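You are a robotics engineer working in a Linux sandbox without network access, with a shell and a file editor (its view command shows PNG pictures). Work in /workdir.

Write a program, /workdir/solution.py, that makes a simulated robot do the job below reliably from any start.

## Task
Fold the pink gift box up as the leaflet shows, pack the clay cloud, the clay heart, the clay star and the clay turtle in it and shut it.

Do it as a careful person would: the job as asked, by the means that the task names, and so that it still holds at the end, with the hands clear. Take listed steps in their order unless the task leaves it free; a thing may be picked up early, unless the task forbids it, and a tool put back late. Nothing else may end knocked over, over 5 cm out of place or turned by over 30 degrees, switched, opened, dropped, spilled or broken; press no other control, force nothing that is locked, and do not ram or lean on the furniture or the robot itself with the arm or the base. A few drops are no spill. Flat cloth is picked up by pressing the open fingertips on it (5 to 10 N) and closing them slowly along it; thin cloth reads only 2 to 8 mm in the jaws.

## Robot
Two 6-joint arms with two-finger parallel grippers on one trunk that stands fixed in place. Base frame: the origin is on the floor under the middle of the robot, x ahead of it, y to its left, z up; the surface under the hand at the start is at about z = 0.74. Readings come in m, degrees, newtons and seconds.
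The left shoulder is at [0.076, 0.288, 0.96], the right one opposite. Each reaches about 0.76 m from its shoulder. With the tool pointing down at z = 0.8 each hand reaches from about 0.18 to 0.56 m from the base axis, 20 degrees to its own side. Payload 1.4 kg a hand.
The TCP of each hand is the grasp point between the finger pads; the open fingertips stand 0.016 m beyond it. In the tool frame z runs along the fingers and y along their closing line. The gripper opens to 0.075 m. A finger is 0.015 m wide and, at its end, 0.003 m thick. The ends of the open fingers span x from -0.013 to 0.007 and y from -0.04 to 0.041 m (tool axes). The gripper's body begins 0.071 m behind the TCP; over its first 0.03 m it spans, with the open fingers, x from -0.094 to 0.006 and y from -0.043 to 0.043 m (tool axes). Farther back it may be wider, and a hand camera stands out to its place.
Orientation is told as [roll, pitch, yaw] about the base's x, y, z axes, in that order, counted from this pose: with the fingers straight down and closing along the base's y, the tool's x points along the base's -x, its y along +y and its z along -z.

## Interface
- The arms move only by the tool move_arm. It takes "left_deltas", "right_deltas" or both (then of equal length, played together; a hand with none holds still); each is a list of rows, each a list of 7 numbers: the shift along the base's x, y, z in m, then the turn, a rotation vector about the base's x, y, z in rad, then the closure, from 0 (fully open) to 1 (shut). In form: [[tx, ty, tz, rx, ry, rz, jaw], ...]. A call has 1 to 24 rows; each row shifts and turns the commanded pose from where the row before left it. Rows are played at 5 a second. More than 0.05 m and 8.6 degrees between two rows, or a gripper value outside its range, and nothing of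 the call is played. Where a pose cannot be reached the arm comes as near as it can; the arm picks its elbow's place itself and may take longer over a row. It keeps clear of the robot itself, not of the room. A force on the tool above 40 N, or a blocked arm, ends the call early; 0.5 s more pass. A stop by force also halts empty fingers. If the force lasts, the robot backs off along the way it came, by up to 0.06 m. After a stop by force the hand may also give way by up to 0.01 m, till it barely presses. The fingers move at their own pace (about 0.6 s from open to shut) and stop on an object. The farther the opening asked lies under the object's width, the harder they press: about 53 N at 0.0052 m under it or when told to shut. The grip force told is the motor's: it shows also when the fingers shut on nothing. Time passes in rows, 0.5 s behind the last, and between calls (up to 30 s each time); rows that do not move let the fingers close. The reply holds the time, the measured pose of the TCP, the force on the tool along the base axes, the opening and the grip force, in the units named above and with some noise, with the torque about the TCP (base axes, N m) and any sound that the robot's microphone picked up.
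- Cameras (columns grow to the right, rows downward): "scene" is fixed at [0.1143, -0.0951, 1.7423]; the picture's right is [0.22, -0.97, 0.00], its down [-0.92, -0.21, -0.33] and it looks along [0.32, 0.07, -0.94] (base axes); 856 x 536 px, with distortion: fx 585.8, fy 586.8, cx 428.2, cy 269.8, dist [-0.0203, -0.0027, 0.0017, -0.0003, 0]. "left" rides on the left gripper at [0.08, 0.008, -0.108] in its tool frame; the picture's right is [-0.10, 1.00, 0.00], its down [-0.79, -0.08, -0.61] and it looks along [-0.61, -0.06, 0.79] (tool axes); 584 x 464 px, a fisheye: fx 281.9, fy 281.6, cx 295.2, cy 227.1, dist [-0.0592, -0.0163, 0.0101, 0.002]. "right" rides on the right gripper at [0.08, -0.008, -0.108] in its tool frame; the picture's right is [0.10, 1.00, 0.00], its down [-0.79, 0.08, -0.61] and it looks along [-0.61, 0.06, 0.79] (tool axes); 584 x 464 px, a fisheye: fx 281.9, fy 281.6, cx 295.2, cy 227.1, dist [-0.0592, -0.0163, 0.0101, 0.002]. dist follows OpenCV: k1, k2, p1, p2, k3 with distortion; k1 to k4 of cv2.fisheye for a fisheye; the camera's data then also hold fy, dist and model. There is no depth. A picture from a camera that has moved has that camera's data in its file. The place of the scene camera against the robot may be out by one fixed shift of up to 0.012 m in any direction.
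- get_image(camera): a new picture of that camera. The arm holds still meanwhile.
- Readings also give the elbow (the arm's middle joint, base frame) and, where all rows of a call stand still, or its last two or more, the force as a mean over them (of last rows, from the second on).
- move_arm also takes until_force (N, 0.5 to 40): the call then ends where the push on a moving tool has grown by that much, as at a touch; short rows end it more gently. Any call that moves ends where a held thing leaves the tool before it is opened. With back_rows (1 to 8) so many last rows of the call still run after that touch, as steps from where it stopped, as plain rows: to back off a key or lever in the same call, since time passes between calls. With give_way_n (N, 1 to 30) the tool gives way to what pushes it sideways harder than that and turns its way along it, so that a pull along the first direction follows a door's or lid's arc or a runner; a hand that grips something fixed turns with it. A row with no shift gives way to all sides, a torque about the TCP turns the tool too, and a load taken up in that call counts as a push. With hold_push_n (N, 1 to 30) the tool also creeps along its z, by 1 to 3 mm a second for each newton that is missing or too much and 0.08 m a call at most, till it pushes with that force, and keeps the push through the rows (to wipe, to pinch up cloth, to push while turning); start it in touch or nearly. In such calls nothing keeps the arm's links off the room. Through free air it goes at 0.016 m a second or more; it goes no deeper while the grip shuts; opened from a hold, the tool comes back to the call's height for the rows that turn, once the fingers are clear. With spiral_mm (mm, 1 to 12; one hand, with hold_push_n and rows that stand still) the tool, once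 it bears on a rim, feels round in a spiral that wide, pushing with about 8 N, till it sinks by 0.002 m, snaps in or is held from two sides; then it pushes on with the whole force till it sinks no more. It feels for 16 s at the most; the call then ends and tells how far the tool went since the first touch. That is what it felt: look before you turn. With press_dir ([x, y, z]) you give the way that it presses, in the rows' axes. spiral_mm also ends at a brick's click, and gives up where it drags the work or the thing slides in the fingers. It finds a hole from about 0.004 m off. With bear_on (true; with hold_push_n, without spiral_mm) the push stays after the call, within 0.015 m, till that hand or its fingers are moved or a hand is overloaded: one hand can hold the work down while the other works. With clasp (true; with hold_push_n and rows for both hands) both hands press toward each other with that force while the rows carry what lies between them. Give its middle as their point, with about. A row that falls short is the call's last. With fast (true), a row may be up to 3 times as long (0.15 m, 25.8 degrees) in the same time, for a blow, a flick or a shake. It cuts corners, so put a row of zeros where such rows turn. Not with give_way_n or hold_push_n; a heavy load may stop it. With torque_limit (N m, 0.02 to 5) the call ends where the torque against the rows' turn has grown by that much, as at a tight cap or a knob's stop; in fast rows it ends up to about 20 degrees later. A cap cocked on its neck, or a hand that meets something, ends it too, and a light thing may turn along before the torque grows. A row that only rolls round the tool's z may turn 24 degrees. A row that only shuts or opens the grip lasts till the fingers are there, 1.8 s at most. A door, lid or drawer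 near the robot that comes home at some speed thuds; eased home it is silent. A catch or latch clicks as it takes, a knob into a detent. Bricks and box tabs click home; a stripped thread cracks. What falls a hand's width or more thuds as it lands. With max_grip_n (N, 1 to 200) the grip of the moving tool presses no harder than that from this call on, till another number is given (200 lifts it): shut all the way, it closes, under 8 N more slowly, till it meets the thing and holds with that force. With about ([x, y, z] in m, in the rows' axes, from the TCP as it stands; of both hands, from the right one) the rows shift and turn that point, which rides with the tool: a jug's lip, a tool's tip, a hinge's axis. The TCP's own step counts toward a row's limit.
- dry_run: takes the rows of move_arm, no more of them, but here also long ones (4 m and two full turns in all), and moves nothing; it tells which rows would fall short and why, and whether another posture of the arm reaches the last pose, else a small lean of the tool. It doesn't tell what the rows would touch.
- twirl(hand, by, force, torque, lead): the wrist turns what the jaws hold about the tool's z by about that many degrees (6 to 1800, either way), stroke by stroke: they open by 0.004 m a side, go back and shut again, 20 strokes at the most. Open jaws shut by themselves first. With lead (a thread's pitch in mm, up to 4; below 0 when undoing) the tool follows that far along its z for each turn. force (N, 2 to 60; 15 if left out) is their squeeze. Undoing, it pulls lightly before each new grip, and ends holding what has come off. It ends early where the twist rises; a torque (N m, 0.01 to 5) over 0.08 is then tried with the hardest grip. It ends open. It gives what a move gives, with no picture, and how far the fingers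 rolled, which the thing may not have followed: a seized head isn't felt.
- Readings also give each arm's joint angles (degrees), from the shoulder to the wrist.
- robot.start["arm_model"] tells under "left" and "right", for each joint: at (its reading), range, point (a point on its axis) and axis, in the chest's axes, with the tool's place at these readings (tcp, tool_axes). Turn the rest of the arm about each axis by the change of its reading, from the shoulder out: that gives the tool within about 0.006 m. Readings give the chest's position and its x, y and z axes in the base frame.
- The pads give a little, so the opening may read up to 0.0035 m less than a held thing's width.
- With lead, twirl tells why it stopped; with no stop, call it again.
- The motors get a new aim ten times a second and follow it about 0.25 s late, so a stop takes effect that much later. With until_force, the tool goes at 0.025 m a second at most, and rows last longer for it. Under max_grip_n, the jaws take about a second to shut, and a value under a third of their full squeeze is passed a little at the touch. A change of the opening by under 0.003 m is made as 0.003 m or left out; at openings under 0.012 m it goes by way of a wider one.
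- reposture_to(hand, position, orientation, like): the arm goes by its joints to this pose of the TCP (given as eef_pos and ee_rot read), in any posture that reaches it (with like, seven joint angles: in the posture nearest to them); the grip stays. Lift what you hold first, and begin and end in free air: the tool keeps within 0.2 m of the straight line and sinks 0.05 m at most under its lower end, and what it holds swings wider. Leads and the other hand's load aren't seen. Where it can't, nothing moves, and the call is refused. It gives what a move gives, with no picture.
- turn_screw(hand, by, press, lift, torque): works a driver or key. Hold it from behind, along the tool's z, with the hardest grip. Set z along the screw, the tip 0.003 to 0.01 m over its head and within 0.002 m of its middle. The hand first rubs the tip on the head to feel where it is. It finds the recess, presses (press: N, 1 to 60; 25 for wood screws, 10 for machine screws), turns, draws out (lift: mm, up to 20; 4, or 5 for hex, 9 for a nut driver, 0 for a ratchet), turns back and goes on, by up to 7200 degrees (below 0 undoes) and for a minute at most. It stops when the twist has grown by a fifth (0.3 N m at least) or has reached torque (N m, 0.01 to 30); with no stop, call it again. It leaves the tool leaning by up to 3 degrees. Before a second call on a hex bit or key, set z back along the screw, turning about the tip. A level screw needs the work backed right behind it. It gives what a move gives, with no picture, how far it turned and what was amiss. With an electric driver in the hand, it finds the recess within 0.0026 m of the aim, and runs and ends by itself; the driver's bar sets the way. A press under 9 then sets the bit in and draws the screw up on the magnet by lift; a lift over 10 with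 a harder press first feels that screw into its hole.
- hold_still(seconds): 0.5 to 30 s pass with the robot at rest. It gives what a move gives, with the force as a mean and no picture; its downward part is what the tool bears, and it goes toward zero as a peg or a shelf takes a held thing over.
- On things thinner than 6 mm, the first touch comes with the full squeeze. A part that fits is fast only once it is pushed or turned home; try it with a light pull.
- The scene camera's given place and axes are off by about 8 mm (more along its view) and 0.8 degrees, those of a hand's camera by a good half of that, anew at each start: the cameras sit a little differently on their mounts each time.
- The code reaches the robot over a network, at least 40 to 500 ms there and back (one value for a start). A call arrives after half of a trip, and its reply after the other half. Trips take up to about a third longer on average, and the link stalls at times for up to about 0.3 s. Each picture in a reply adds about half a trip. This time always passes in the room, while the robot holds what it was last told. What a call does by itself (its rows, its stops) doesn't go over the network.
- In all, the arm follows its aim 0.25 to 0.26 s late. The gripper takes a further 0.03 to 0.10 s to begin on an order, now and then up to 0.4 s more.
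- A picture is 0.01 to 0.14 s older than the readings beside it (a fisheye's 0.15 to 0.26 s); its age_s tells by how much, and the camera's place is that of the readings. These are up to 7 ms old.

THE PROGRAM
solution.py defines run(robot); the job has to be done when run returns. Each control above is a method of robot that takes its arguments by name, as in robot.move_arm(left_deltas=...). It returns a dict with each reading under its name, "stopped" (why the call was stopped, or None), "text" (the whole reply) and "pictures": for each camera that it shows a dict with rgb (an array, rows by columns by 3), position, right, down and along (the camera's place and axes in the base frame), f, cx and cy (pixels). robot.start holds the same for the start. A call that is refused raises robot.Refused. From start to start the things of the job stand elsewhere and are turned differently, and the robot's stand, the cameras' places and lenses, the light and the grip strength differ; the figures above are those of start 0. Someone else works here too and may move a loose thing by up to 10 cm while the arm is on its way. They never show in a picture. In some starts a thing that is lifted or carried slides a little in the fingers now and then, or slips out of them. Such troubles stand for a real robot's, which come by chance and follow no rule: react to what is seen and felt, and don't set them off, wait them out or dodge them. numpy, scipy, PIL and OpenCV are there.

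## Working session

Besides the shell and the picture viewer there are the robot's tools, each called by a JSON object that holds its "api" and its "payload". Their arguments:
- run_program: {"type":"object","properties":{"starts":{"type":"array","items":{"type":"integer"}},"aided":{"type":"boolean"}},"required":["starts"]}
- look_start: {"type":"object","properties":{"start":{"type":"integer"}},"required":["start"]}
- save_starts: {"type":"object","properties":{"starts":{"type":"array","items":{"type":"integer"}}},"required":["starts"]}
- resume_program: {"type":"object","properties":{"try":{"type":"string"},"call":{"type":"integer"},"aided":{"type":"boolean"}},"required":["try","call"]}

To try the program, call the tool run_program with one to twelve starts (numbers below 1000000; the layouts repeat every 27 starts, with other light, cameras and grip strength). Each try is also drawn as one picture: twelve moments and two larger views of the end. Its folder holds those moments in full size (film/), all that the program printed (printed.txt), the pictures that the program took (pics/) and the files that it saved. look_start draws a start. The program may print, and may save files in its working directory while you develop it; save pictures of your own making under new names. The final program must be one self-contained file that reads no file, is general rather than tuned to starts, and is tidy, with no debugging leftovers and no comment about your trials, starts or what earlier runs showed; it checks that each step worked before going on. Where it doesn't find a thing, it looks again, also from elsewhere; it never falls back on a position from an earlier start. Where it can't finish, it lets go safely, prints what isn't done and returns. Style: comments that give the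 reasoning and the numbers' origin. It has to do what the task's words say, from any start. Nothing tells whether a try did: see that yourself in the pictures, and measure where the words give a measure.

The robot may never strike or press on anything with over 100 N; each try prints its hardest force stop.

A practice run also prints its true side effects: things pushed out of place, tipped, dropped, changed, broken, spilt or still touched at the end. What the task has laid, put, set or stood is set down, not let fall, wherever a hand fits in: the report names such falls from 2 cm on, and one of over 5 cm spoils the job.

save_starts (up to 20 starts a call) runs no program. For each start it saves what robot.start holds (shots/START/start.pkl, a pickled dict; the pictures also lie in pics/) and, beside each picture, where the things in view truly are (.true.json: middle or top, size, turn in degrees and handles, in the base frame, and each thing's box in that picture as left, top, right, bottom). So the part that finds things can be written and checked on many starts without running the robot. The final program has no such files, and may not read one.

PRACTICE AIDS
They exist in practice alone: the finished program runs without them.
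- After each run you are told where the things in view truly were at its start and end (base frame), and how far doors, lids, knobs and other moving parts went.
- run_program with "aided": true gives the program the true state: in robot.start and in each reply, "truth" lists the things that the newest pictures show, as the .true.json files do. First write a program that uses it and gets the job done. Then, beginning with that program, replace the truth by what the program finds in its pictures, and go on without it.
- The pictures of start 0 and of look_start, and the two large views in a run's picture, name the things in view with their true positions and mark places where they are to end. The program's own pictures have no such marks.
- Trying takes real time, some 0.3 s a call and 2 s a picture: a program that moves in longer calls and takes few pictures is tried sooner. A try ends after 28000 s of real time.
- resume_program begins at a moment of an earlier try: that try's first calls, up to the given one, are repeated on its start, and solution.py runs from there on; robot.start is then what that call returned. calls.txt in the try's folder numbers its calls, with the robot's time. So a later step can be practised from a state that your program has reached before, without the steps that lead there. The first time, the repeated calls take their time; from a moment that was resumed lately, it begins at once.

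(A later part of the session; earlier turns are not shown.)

```bash
cd /workdir; ls; wc -l src/*.py dev/x_log.py
```

```text
MUJOCO_LOG.TXT
__pycache__
dev
old
pics
runs
shots
solution.py
src
start0
   183 src/a_base.py
   149 src/b_card.py
   297 src/c_arm.py
   425 src/d_sight.py
   356 src/e_work.py
   382 src/f_steps.py
   287 src/g_job.py
   127 dev/x_log.py
  2206 total
```

```bash
cd /workdir; cat src/a_base.py src/b_card.py
```

```text
import collections
import contextlib
import itertools

import cv2
import numpy as np
from scipy import ndimage
from scipy.spatial.distance import cdist
from scipy.spatial.transform import Rotation

# ---------------------------------------------------------------------------
# Geometry. Lengths are in m, poses are 4 x 4 matrices; most functions also
# take whole arrays of them.
# ---------------------------------------------------------------------------
AHEAD, LEFT, UP = np.eye(3)
TOOL_DOWN = np.diag([-1.0, 1.0, -1.0])  # the tool's axes at roll = pitch = yaw = 0


class Trouble(Exception):
    """A step cannot go on as planned."""


def turn(rotvec):
    return cv2.Rodrigues(np.asarray(rotvec, float))[0]


def rotvec(matrix):
    return Rotation.from_matrix(matrix).as_rotvec()


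def about(axis, degrees):
    turns = Rotation.from_rotvec(np.outer(np.radians(degrees), axis))
    return turns.as_matrix().reshape(np.shape(degrees) + (3, 3))


def pose(rotation, position=(0, 0, 0)):
    out = np.zeros(np.broadcast_shapes(np.shape(rotation)[:-2], np.shape(position)[:-1]) + (4, 4))
    out[..., :3, :3], out[..., :3, 3], out[..., 3, 3] = rotation, position, 1
    return out


def shift(vector):
    return pose(np.eye(3), vector)


def inverse(frame):
    return np.linalg.inv(frame)


def apply(frame, points):
    if np.ndim(points) == 1:
        return frame[..., :3, :3] @ points + frame[..., :3, 3]
    return points @ np.swapaxes(frame[..., :3, :3], -1, -2) + frame[..., None, :3, 3]


def hinge(point, axis, degrees):
    rotation = turn(np.radians(degrees) * np.asarray(axis))
    return pose(rotation, point - rotation @ point)


def between(a, b, share):
    return pose(turn(share * rotvec(b[:3, :3] @ a[:3, :3].T)) @ a[:3, :3],
                a[:3, 3] + share * (b[:3, 3] - a[:3, 3]))


def gap(a, b):
    """Shift and turn, in the common axes, that lead from pose a to pose b."""
    return np.concatenate([b[:3, 3] - a[:3, 3], rotvec(b[:3, :3] @ a[:3, :3].T)])


def norm(vector):
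    return np.linalg.norm(vector, axis=-1)


def unit(vector):
    return np.asarray(vector, float) / norm(vector)[..., None]


def dot(a, b):
    return (a * b).sum(-1)


def sincos(degrees):
    return np.sin(np.radians(degrees)), np.cos(np.radians(degrees))


class Chain:
    """One arm: a yaw joint, three pitch joints in one upright plane, a wrist yaw and a roll."""
    REAL = [0, 1, 3, 4, 5, 6]  # the third of the seven readings belongs to no joint

    def __init__(self, model, chest):
        at = np.radians(model["at"])[self.REAL]
        points = np.array(model["point"])[self.REAL] + chest
        self.low, self.high = np.radians(model["range"])[self.REAL].T
        self.foot = points[0] * [1, 1, 0]
        # The axes of the last two joints meet in the wrist's centre.
        axes = unit(np.array(model["axis"])[self.REAL])
        wrist = points[4] + axes[4] * ((points[5] - points[4]) @ axes[4])
        self.wrist = np.array(model["tool_axes"]) @ (wrist - chest - model["tcp"])
        # Places in the arm's plane are complex numbers: outward + i * upward.
        flat = [(p - self.foot) @ (np.cross(axes[1], UP) + 1j * UP) for p in (*points[1:4], wrist)]
        self.shoulder = flat[0]
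        self.links = np.diff(flat) * np.exp(1j * np.cumsum(at[1:4]))

    def forward(self, joints):
        """The tool's pose; shoulder, elbow, wrist joint and wrist centre; the joints' axes."""
        sin, cos = np.sin(joints)[..., None], np.cos(joints)[..., None]
        out = cos[..., 0, :] * AHEAD + sin[..., 0, :] * LEFT
        across = cos[..., 0, :] * LEFT - sin[..., 0, :] * AHEAD
        pitches = np.exp(-1j * np.cumsum(joints[..., 1:4], -1))
        flat = self.shoulder + (self.links * pitches) @ np.triu(np.ones((3, 4)), 1)
        points = self.foot + flat.real[..., None] * out[..., None, :] + flat.imag[..., None] * UP
        fifth = pitches[..., 2:].real * out + pitches[..., 2:].imag * UP
        straight = pitches[..., 2:].real * UP - pitches[..., 2:].imag * out
        z = straight * sin[..., 4, :] + across * cos[..., 4, :]
        side = straight * cos[..., 4, :] - across * sin[..., 4, :]
        rotation = np.stack([cos[..., 5, :] * fifth - sin[..., 5, :] * side,
                             -sin[..., 5, :] * fifth - cos[..., 5, :] * side, z], -1)
        tool = pose(rotation, points[..., 3, :] - rotation @ self.wrist)
        return tool, points, np.stack([UP + 0 * z, across, across, across, fifth, z], -2)

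    def solve(self, tool):
        """The joints for a pose, and the degrees that the elbow has to spare before it is straight."""
        wrist = apply(tool, self.wrist) - self.foot
        yaw = np.arctan2(wrist[..., 1], wrist[..., 0])
        level = (tool[..., 0, :3] + 1j * tool[..., 1, :3]) * np.exp(-1j * yaw)[..., None]
        out, across, up = level.real, level.imag, tool[..., 2, :3]  # of the tool's three axes
        pitch = np.pi - np.arctan2(out[..., 2], -up[..., 2])
        fifth = np.cos(pitch)[..., None] * out - np.sin(pitch)[..., None] * up  # in tool axes
        span = norm(wrist[..., :2]) + 1j * wrist[..., 2] - self.links[2] * np.exp(-1j * pitch) - self.shoulder
        upper, lower = np.abs(self.links[:2])
        cosine = (abs(span) ** 2 - upper ** 2 - lower ** 2) / (2 * upper * lower)
        bend = np.arccos(np.clip(cosine, -1, 1))
        rise = np.angle(span) + np.angle(upper + lower * np.exp(1j * bend))
        second = np.angle(self.links[0]) - rise
        third = np.angle(self.links[1]) - (rise - bend) - second
        joints = np.stack([yaw, second, third, pitch - second - third, np.arccos(np.clip(across[..., 2], -1, 1)),
                           np.arctan2(-fifth[..., 1], fifth[..., 0])], -1)
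        return joints, np.degrees(2 * (0.97 - cosine))

    def jacobian(self, joints, point):
        """How a point of the tool moves with each joint (6 x 3); times a force, the motors' torques."""
        _, points, axes = self.forward(joints)
        return np.cross(axes, point - np.array([self.foot, *points, points[3]]))


class View:
    """One picture with its lens; frame is the camera's pose as told."""

    def __init__(self, picture):
        self.rgb = picture["rgb"]
        axes = np.array([picture["right"], picture["down"], picture["along"]], float).T
        self.frame = pose(Rotation.from_matrix(axes).as_matrix(), picture["position"])
        self.focal = np.array([picture["f"], picture.get("fy", picture["f"])])
        self.centre = np.array([picture["cx"], picture["cy"]])
        self.fisheye = picture.get("model") == "fisheye"
        self.dist = np.append(picture.get("dist", []), np.zeros(5))[:5]

    def project(self, points):
        """Pixels of points given in the camera's axes."""
        k = self.dist
        xy, z = points[..., :2], points[..., 2]
        if self.fisheye:
            r = np.maximum(np.hypot(xy[..., 0], xy[..., 1]), 1e-9)
            t = np.minimum(np.arctan2(r, z), 1.5)
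            s = t * t
            flat = xy * (t * (1 + s * (k[0] + s * (k[1] + s * (k[2] + s * k[3])))) / r)[..., None]
        else:
            a, b = np.moveaxis(np.clip(xy / np.maximum(z, 1e-3)[..., None], -1.8, 1.8), -1, 0)
            s = a * a + b * b
            radial = 1 + s * (k[0] + s * (k[1] + s * k[4]))
            flat = np.stack([a * radial + 2 * k[2] * a * b + k[3] * (s + 2 * a * a),
                             b * radial + k[2] * (s + 2 * b * b) + 2 * k[3] * a * b], -1)
        return flat * self.focal + self.centre

    def rays(self, pixels):
        """Unit rays, in the camera's axes, through these pixels."""
        flat = ((np.asarray(pixels, float) - self.centre) / self.focal).reshape(-1, 1, 2)
        if self.fisheye:
            flat = cv2.fisheye.undistortPoints(flat, np.eye(3), self.dist[:4])
        else:
            flat = cv2.undistortPoints(flat, np.eye(3), self.dist)
        return unit(np.column_stack([flat[:, 0], np.ones(len(flat))]))


# ---------------------------------------------------------------------------
# The card. Its own axes: origin on the table under the middle of the box's
# floor, x toward the lid, y to the left, z up. The cut is given in mm, as
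# measured on rectified pictures of the flat blank.
# ---------------------------------------------------------------------------
TABLE = 0.74
CARD = 0.0028  # thickness


def mirrored(half):
    return half + [(x, -y) for x, y in half[::-1]]


def cut():
    """Each panel: parent, the middle of its crease, the way it lies from there, outline."""
    panels = {
        "floor": (None, (0, 0), (1, 0), mirrored([(81.5, 76.5), (-81.5, 76.5)])),
        "front": ("floor", (-81.5, 0), (-1, 0), mirrored([(-81.5, 77.7), (-132.5, 77.7)])),
        "rim": ("front", (-132.5, 0), (-1, 0), mirrored([(-132.5, 73.5), (-139.5, 73.5)])),
        "inner": ("rim", (-139.5, 0), (-1, 0), mirrored(
            [(-139.5, 73.5), (-187.8, 70.5), (-187.8, 59), (-190.6, 57.5), (-190.6, 25.5), (-187.8, 24)])),
        "back": ("floor", (81.5, 0), (1, 0), mirrored([(132.5, 77.7), (81.5, 77.7)])),
        "lid": ("back", (132.5, 0), (1, 0), mirrored([(286, 73), (132.5, 73)])),
        "flap": ("lid", (286, 0), (1, 0), mirrored([(329.5, 56), (286, 67)])),
    }
    for name, s in (("left", 1), ("right", -1)):
        def side(outline):
            return [(x, s * y) for x, y in outline][::s]
        panels[name + " side"] = ("floor", (0, s * 76.5), (0, s), side(
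            [(79, 76.5), (79, 127.8), (-79, 127.8), (-79, 76.5)]))
        panels[name + " front ear"] = (name + " side", (-78, s * 102.5), (-1, 0), side(
            [(-79, 79), (-79, 126), (-118, 126), (-137.5, 116), (-137.5, 79)]))
        panels[name + " back ear"] = (name + " side", (78, s * 102.5), (1, 0), side(
            [(136.5, 80), (136.5, 116), (117, 126), (79, 126), (79, 80)]))
        panels[name + " wing"] = ("lid", (209, s * 71.8), (0, s), side(
            [(278.8, 73), (263.7, 115.2), (187, 115), (172, 109), (158, 100), (145, 88), (139, 73)]))
    return panels


class Panel:
    def __init__(self, parent, crease, outward, outline):
        self.parent = parent
        self.crease = np.array([crease[0] / 1000, crease[1] / 1000, CARD / 2])
        self.outward = np.array([*outward, 0.0])
        self.axis = np.cross(self.outward, UP)  # a positive angle folds the panel up
        # Crease axes: x outward, y along the crease, z to the box's inside.
        self.axes = pose(np.column_stack([self.outward, -self.axis, UP]), self.crease)
        self.outline = np.array(outline) / 1000  # anticlockwise
        # The convex hull as eight half planes (normal, offset); some come twice.
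        hull = cv2.convexHull(self.outline.astype("float32"))[:, 0].astype(float)
        normals = unit((np.roll(hull, -1, 0) - hull)[:, ::-1] * [1, -1])
        self.bounds = np.resize(np.column_stack([normals, dot(normals, hull)]), (8, 3))
        rim = np.vstack([np.linspace(a, b, 1 + int(norm(b - a) / 0.03), endpoint=False)
                         for a, b in zip(hull, np.roll(hull, -1, 0))])
        self.rim = np.column_stack([rim, np.zeros(len(rim))])

    def holds(self, points):
        """Which of these points of the flat blank lie on this panel."""
        x, y = points[..., 0, None], points[..., 1, None]
        (ax, ay), (bx, by) = self.outline.T, np.roll(self.outline, -1, 0).T
        crossed = ((ay > y) != (by > y)) & (x < ax + (y - ay) * (bx - ax) / (by - ay + 1e-12))
        return crossed.sum(-1) % 2 == 1


PANELS = {name: Panel(*data) for name, data in cut().items()}
NAMES = list(PANELS)
FOLDS = NAMES[1:]
BOUNDS = np.array([panel.bounds.T for panel in PANELS.values()])


def outlines():
    """Points along the cut edges and creases: panel number, place, outward normal, and whether it is a cut edge."""
    found = []
    for number, panel in enumerate(PANELS.values()):
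        for a, b in zip(panel.outline, np.roll(panel.outline, -1, 0)):
            count, normal = round(norm(b - a) / 0.007), unit([b[1] - a[1], a[0] - b[0]])
            for point in np.linspace(a, b, 2 * count + 1)[1::2]:
                is_cut = not any(other.holds(point + 0.0008 * normal) for other in PANELS.values())
                if is_cut or panel.parent and PANELS[panel.parent].holds(point + 0.0008 * normal):
                    found.append((number, [*point, 0], [*normal, 0], is_cut))
    return map(np.array, zip(*found))


EDGE_PANEL, EDGE_POINT, EDGE_NORMAL, EDGE_CUT = outlines()


def place_at(x, y, heading):
    return pose(about(UP, heading), np.stack(np.broadcast_arrays(x, y, TABLE), -1))


def flat_place(frame):
    return np.array([*frame[:2, 3], np.degrees(np.arctan2(frame[1, 0], frame[0, 0]))])


def kept(deepest):
    """The angle at which a crease rests after it was held for some seconds at this angle.

    Measured: it is elastic for 13 degrees, and springs back by half a degree more for each degree it keeps.
    """
    return max(0.0, (deepest - 13) / 1.52)


class Card:
    """The floor's pose and every crease's angle in degrees."""

    def __init__(self, frame, angles=None):
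        self.frame = frame
        self.angles = dict.fromkeys(FOLDS, 0.0) | (angles or {})
        self.frames = {"floor": frame}  # for each panel, from the flat blank to where it now is
        for name in FOLDS:
            panel = PANELS[name]
            self.frames[name] = self.frames[panel.parent] @ hinge(panel.crease, panel.axis, self.angles[name])
        self.onto = np.array(list(self.frames.values()))
        self.into = inverse(self.onto)

    def bent(self, angles):
        return Card(self.frame, self.angles | angles)

    def at(self, frame):
        return Card(frame, self.angles)

    def toward(self, other, share):
        return Card(between(self.frame, other.frame, share),
                    {name: angle + share * (other.angles[name] - angle) for name, angle in self.angles.items()})

    def axes(self, name):
        """The crease axes of a panel as they have turned with it."""
        return self.frames[name] @ PANELS[name].axes

    def rims(self):
        return np.vstack([apply(self.frames[name], panel.rim) for name, panel in PANELS.items()])

    def clearance(self, balls, ignore=()):
        """How far these balls (x, y, z, radius) are from the card."""
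        heeded = [name not in ignore for name in NAMES]
        local = apply(self.into[heeded], balls[:, :3])
        beside = (local[..., :2] @ BOUNDS[heeded, :2] - BOUNDS[heeded, 2:]).max(-1, initial=0)
        over = np.maximum(np.abs(local[..., 2] - CARD / 2) - CARD / 2, 0)
        return (np.hypot(beside, over) - balls[:, 3]).min(initial=1)

    def ranges(self, eye, points):
        """For the rays from the eye to these points: at what share of the way they first meet the card."""
        start, ends = apply(self.into, eye)[:, None], apply(self.into, points)
        shares = (CARD / 2 - start[..., 2]) / (ends[..., 2] - start[..., 2] + 1e-12)
        met = start[..., :2] + shares[..., None] * (ends - start)[..., :2]
        inside = (met @ BOUNDS[:, :2] - BOUNDS[:, 2:]).max(-1) < 0.001
        return np.where(inside & (shares > 0), shares, np.inf).min(0)
```

```bash
cd /workdir; cat src/c_arm.py
```

```text
# ---------------------------------------------------------------------------
# The arms
# ---------------------------------------------------------------------------
OPEN = 0.075
TIP = np.array([0.0, 0.0, 0.016])  # between the fingers' ends, in tool axes
GAINS = np.array([80, 80, 80, 10, 10, 10.0])  # N m per rad by which a joint yields
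LAG = np.radians([0.3, 0.55, 0.55, 0.4, 0.42, 0.38])  # how far friction keeps a joint behind
STAND = (0.18, 0.93)  # the plate that the arms stand on ends at this x and lies under this z
# The parts of a hand that stick out most, as balls: camera, the body's corners, motor, wrist, fingertips.
BULK = np.array([(0.085, 0, -0.112, 0.022), *[(x, y, -0.086, 0.016) for x in (-0.08, -0.008) for y in (-0.028, 0.028)],
                 (-0.044, 0, -0.14, 0.034), (-0.044, 0, -0.185, 0.042), (0, 0, -0.02, 0.01)])


def hand_balls(opening, tool=np.eye(4)):
    """The gripper as balls (x, y, z, radius)."""
    balls = []
    for depth in (0.001, 0.012, 0.026, 0.042, 0.06, 0.076):
        # A finger is a pyramid: its back slants by 45 degrees, its outer face by 16.
        radius = 0.0015 + 0.145 * depth
        for x in np.linspace(0.006 - radius, radius - 0.009 - depth, 2 + int(depth / 0.018)):
            balls += [(x, s * (opening / 2 + radius), TIP[2] - depth, radius) for s in (1, -1)]
    balls += [(x, y, -0.086, 0.016) for x in (-0.08, -0.056, -0.032, -0.008) for y in (-0.028, 0, 0.028)]
    balls += [(-0.044, 0, z, 0.034) for z in (-0.115, -0.14, -0.166)]  # the motor
    balls += [(x, 0, -0.115, 0.01) for x in (0, 0.02, 0.04, 0.06)] + [BULK[0]]  # the camera on its stalk
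    return moved(np.array(balls), tool)


def moved(balls, frame):
    return np.column_stack([apply(frame, balls[:, :3]), balls[:, 3]])


def apart(balls, others):
    return (cdist(balls[:, :3], others[:, :3]) - balls[:, 3:] - others[:, 3]).min(initial=1)


def from_stand(points):
    return np.maximum(points[..., 0] - STAND[0], points[..., 2] - STAND[1])


def backed(tool, distance):
    return tool @ shift([0, 0, -distance])


class Aim:
    """A pose of the tool, the force that a point of it is to put on the world there, and the jaws' opening."""

    def __init__(self, tool, force=(0, 0, 0), point=TIP, opening=None):
        self.tool, self.force, self.point = tool, np.array(force, float), np.array(point, float)
        self.opening = opening

    def toward(self, other, share):
        opening = None if other.opening is None else self.opening + share * (other.opening - self.opening)
        return Aim(between(self.tool, other.tool, share), self.force + share * (other.force - self.force),
                   other.point, opening)

    def within(self, frame):
        """This aim, which was given in the axes of a frame."""
        return Aim(frame @ self.tool, frame[:3, :3] @ self.force, self.point, self.opening)

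    def pushing(self, force):
        return Aim(self.tool, force, self.point, self.opening)


class Arm:
    def __init__(self, name, start):
        self.name = name
        self.side = 1 if name == "left" else -1
        self.chain = Chain(start["arm_model"][name], np.array(start["chest position"]))
        self.offsets = np.zeros(6)  # true joints minus read joints
        self.trim = np.zeros(6)  # what the command needs besides, as learnt from the readings
        self.note(start)
        self.mount = inverse(self.reading) @ View(start["pictures"][name]).frame
        self.wanted_opening = OPEN
        self.restart(self.reading)
        self.doubts = []

    def note(self, reply):
        angles = Rotation.from_euler("xyz", reply[self.name + "_ee_rot"], degrees=True)
        self.reading = pose(angles.as_matrix() @ TOOL_DOWN, reply[self.name + "_eef_pos"])
        self.joints = self.chain.solve(self.reading)[0]
        self.opening = reply[self.name + "_opening"]

    def restart(self, command):
        """After a stop, the next rows count from about this pose."""
        self.command = command
        self.goal = self.loaded = self.joints
        self.way = np.zeros(6)
        self.force, self.point = np.zeros(3), TIP
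        self.doubts = [1, 1, 1 / 2, 1 / 3]

    def rebase(self):
        """In free air the tool is where it was sent. That shows it if the robot has cut rows short unnoticed."""
        miss = gap(self.chain.forward(self.goal)[0], self.reading)
        if norm(miss * [1, 1, 1, 0.2, 0.2, 0.2]) > 0.011:
            self.doubts = [1, 1 / 2, 1 / 3]
        if self.doubts:
            miss *= self.doubts.pop(0)
            self.command = pose(turn(miss[3:]) @ self.command[:3, :3], self.command[:3, 3] + miss[:3])

    @property
    def tool(self):
        return self.chain.forward(self.joints + self.offsets)[0]

    @property
    def aim(self):
        return Aim(self.chain.forward(self.goal + self.offsets)[0], self.force, self.point, self.wanted_opening)

    def solve(self, tool):
        """True joints for a pose, and the degrees to spare; the robot limits the joints as it reads them."""
        joints, spare = self.chain.solve(tool)
        read = joints - self.offsets
        room = np.minimum(np.minimum(joints, read) - self.chain.low, self.chain.high - np.maximum(joints, read))
        return joints, np.minimum(spare, np.degrees(room.min(-1)))

    def spare(self, tool):
        return self.solve(tool)[1]

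    def bearing(self, aim):
        """The joints to ask for: beyond the aim by what they yield under its force."""
        joints = self.chain.solve(aim.tool)[0]
        return joints - self.offsets + self.chain.jacobian(joints, apply(aim.tool, aim.point)) @ aim.force / GAINS

    def command_for(self, aim):
        """The pose to ask for next. It is ahead by what the joints' friction takes."""
        self.goal, self.force, self.point = self.chain.solve(aim.tool)[0] - self.offsets, aim.force, aim.point
        if aim.opening is not None:
            self.wanted_opening = aim.opening
        loaded = self.bearing(aim)
        self.way = np.clip(self.way + (loaded - self.loaded) / np.radians(0.25), -1, 1)
        self.loaded = loaded
        return self.chain.forward(np.clip(loaded + self.trim + LAG * self.way, self.chain.low, self.chain.high))[0]

    def balls(self, joints=None, hand=None):
        """The whole arm as balls, at these true joints or where it was sent."""
        tool, (shoulder, elbow, wrist, centre), _ = self.chain.forward(
            self.goal + self.offsets if joints is None else joints)
        links = np.vstack([np.linspace(shoulder, elbow, 5)[2:], np.linspace(elbow, wrist, 6)[1:],
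                           (wrist + centre) / 2])
        return np.vstack([moved(hand_balls(self.wanted_opening) if hand is None else hand, tool),
                          np.column_stack([links, np.full(len(links), 0.042)])])


def route(arm, end, clearance, margin=0.02):
    """Joint waypoints to the end; near its ends a route may be as tight as they are."""
    chain, start = arm.chain, arm.goal + arm.offsets
    ends = [(joints, clearance(joints)) for joints in (start, end)]
    levers = np.array([0.45, 0.45, 0.4, 0.25, 0.2, 0.12])  # m of the hand's way for each rad

    def length(*path):
        return norm(np.diff(path, axis=0) * levers).sum()

    def free(a, b):
        count = int(length(a, b) / 0.012) + 1
        for share in sorted(np.arange(1, count + 1) / count, key=lambda share: abs(share - 0.5)):
            joints = a + share * (b - a)
            if clearance(joints) < min(margin, *(tight - 0.002 + 0.15 * length(joints, q) for q, tight in ends)):
                return False
        return True

    def exits(joints):
        """The pose itself, and places straight back from it or above it that can be had freely."""
        tool = chain.forward(joints)[0]
        found = [[joints]]
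        for way in (UP, -tool[:3, 2]):
            path = [joints]
            for distance in (0.02, 0.05, 0.09, 0.14):
                farther, spare = arm.solve(shift(way * distance) @ tool)
                if spare < 3 or not free(path[-1], farther):
                    break
                path = path + [farther]
                found.append(path)
        return found

    outs, ins = exits(start), [path[::-1] for path in exits(end)]
    for out, back in sorted(itertools.product(outs, ins), key=lambda pair: length(*pair[0], *pair[1])):
        if free(out[-1], back[0]):
            return out + back
    # Else trees grow from both ends till they meet.
    chance = np.random.default_rng(0)
    for attempt in range(500):
        out, back = outs[chance.integers(len(outs))], ins[chance.integers(len(ins))]
        via = out[-1] + chance.random() * (back[0] - out[-1]) + chance.normal(size=6) * (0.03 + attempt / 6000) / levers
        if (via < chain.low).any() or (via > chain.high).any() or arm.spare(chain.forward(via)[0]) < 5 \
                or clearance(via) < margin:
            continue
        out, back = min(outs, key=lambda path: length(path[-1], via)), min(ins, key=lambda path: length(via, path[0]))
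        there, onward = free(out[-1], via), free(via, back[0])
        outs += [out + [via]] * there
        ins += [[via] + back] * onward
        if there and onward:
            path, shorter = out + [via] + back, [start]
            while len(path) > 1:
                path = path[next((n for n in range(len(path) - 1, 1, -1) if free(path[0], path[n])), 1):]
                shorter.append(path[0])
            return shorter
    if margin > 0.006:
        return route(arm, end, clearance, margin / 2)
    raise Trouble(f"no free way for the {arm.name} arm")


class Rig:
    """Both arms, moved by aims in the true base frame."""

    def __init__(self, robot):
        self.robot = robot
        self.left, self.right = self.arms = Arm("left", robot.start), Arm("right", robot.start)
        self.heard = ""

    def other(self, arm):
        return self.right if arm is self.left else self.left

    def move(self, paths, step=0.012, rest=0, **options):
        """Takes each arm through its aims, in step with the other; step is the way per row in m."""
        paths = {arm: aims if isinstance(aims, list) else [aims] for arm, aims in paths.items()}
        for arm, aims in paths.items():
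            if arm.spare(np.array([aim.tool for aim in aims])).min() < -3:
                raise Trouble(f"the {arm.name} hand cannot reach that far")
        rows = {arm: [] for arm in paths}
        for number in range(max(map(len, paths.values()))):
            legs = {arm: (arm.aim, aims[min(number, len(aims) - 1)]) for arm, aims in paths.items()}
            count = 1 + int(max(max(norm(gap(a.tool, b.tool) * [1, 1, 1, 0.15, 0.15, 0.15]) / step,
                                    norm(b.force - a.force) / 8) for a, b in legs.values()))
            for share in np.arange(1, count + 1) / count:
                self.add_rows(rows, {arm: arm.command_for(a.toward(b, share)) for arm, (a, b) in legs.items()})
        for _ in range(rest):
            self.add_rows(rows, {arm: arm.command for arm in paths})
        self.play(rows, options)

    @staticmethod
    def add_rows(rows, commands):
        """Rows are kept as pairs of the pose that they start from and their seven numbers."""
        deltas = {arm: gap(arm.command, command) for arm, command in commands.items()}
        # A row may be 0.05 m and 0.15 rad long.
        count = 1 + int(max(max(norm(d[:3]) / 0.049, norm(d[3:]) / 0.148) for d in deltas.values()))
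        for arm, delta in deltas.items():
            row = [*map(float, delta / count), float(np.clip(1 - arm.wanted_opening / OPEN, 0, 1))]
            rows[arm] += [(between(arm.command, commands[arm], n / count), row) for n in range(count)]
            arm.command = commands[arm]

    def play(self, rows, options):
        total = len(next(iter(rows.values())))
        size = -(-total // -(-total // 24))
        for first in range(0, total, size):
            try:
                reply = self.robot.move_arm(
                    **{arm.name + "_deltas": [row for _, row in rows[arm][first:first + size]] for arm in rows}, **options)
                why, played = reply["stopped"] or next((key for key in reply if "out of reach" in key), None), first + size
            except self.robot.Refused as refusal:
                reply, why, played = self.robot.hold_still(seconds=0.5), str(refusal), first
            self.note(reply)
            if why:
                for arm in rows:
                    sent = rows[arm][played][0] if played < total else arm.command
                    arm.restart(arm.reading if reply["stopped"] else sent)
                raise Trouble(why)

    def note(self, reply):
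        self.heard += reply.get("heard") or ""
        for arm in self.arms:
            arm.note(reply)

    def wait(self, seconds):
        self.note(self.robot.hold_still(seconds=seconds))

    def settle(self, arm, within=0.0015):
        """In free air: brings the fingertips nearer to their aim than friction left them."""
        for _ in range(3):
            if norm(apply(arm.tool, TIP) - apply(arm.aim.tool, TIP)) < within:
                return
            miss = np.clip(arm.goal - arm.joints, -0.02, 0.02)
            arm.way = np.where(np.abs(miss) > np.radians(0.15), np.sign(miss), arm.way)
            arm.trim = np.clip(arm.trim + miss, -0.03, 0.03)
            self.move({arm: arm.aim}, rest=1)

    def jaws(self, arm, opening, **options):
        arm.wanted_opening = opening
        self.move({arm: arm.aim}, rest=3, **options)

    def steer(self, arm, aim, force, most=8.0):
        """Takes a fingertip to its aim against a load, by pushing harder while it lags; gives the force it took."""
        for _ in range(3):
            try:
                self.move({arm: aim.pushing(force)}, step=0.008)
            except Trouble as trouble:
                # Card that slides between the fingers counts for the robot as a lost load.
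                if "left the tool" not in str(trouble):
                    raise
            place = apply(aim.tool, aim.point)
            miss = place - apply(arm.tool, aim.point)
            if norm(miss) < 0.002:
                break
            levers = arm.chain.jacobian(arm.joints + arm.offsets, place)
            force = force + 0.7 * np.linalg.solve(levers.T / GAINS @ levers, miss)
            force *= min(1, most / norm(force))
        return force
```

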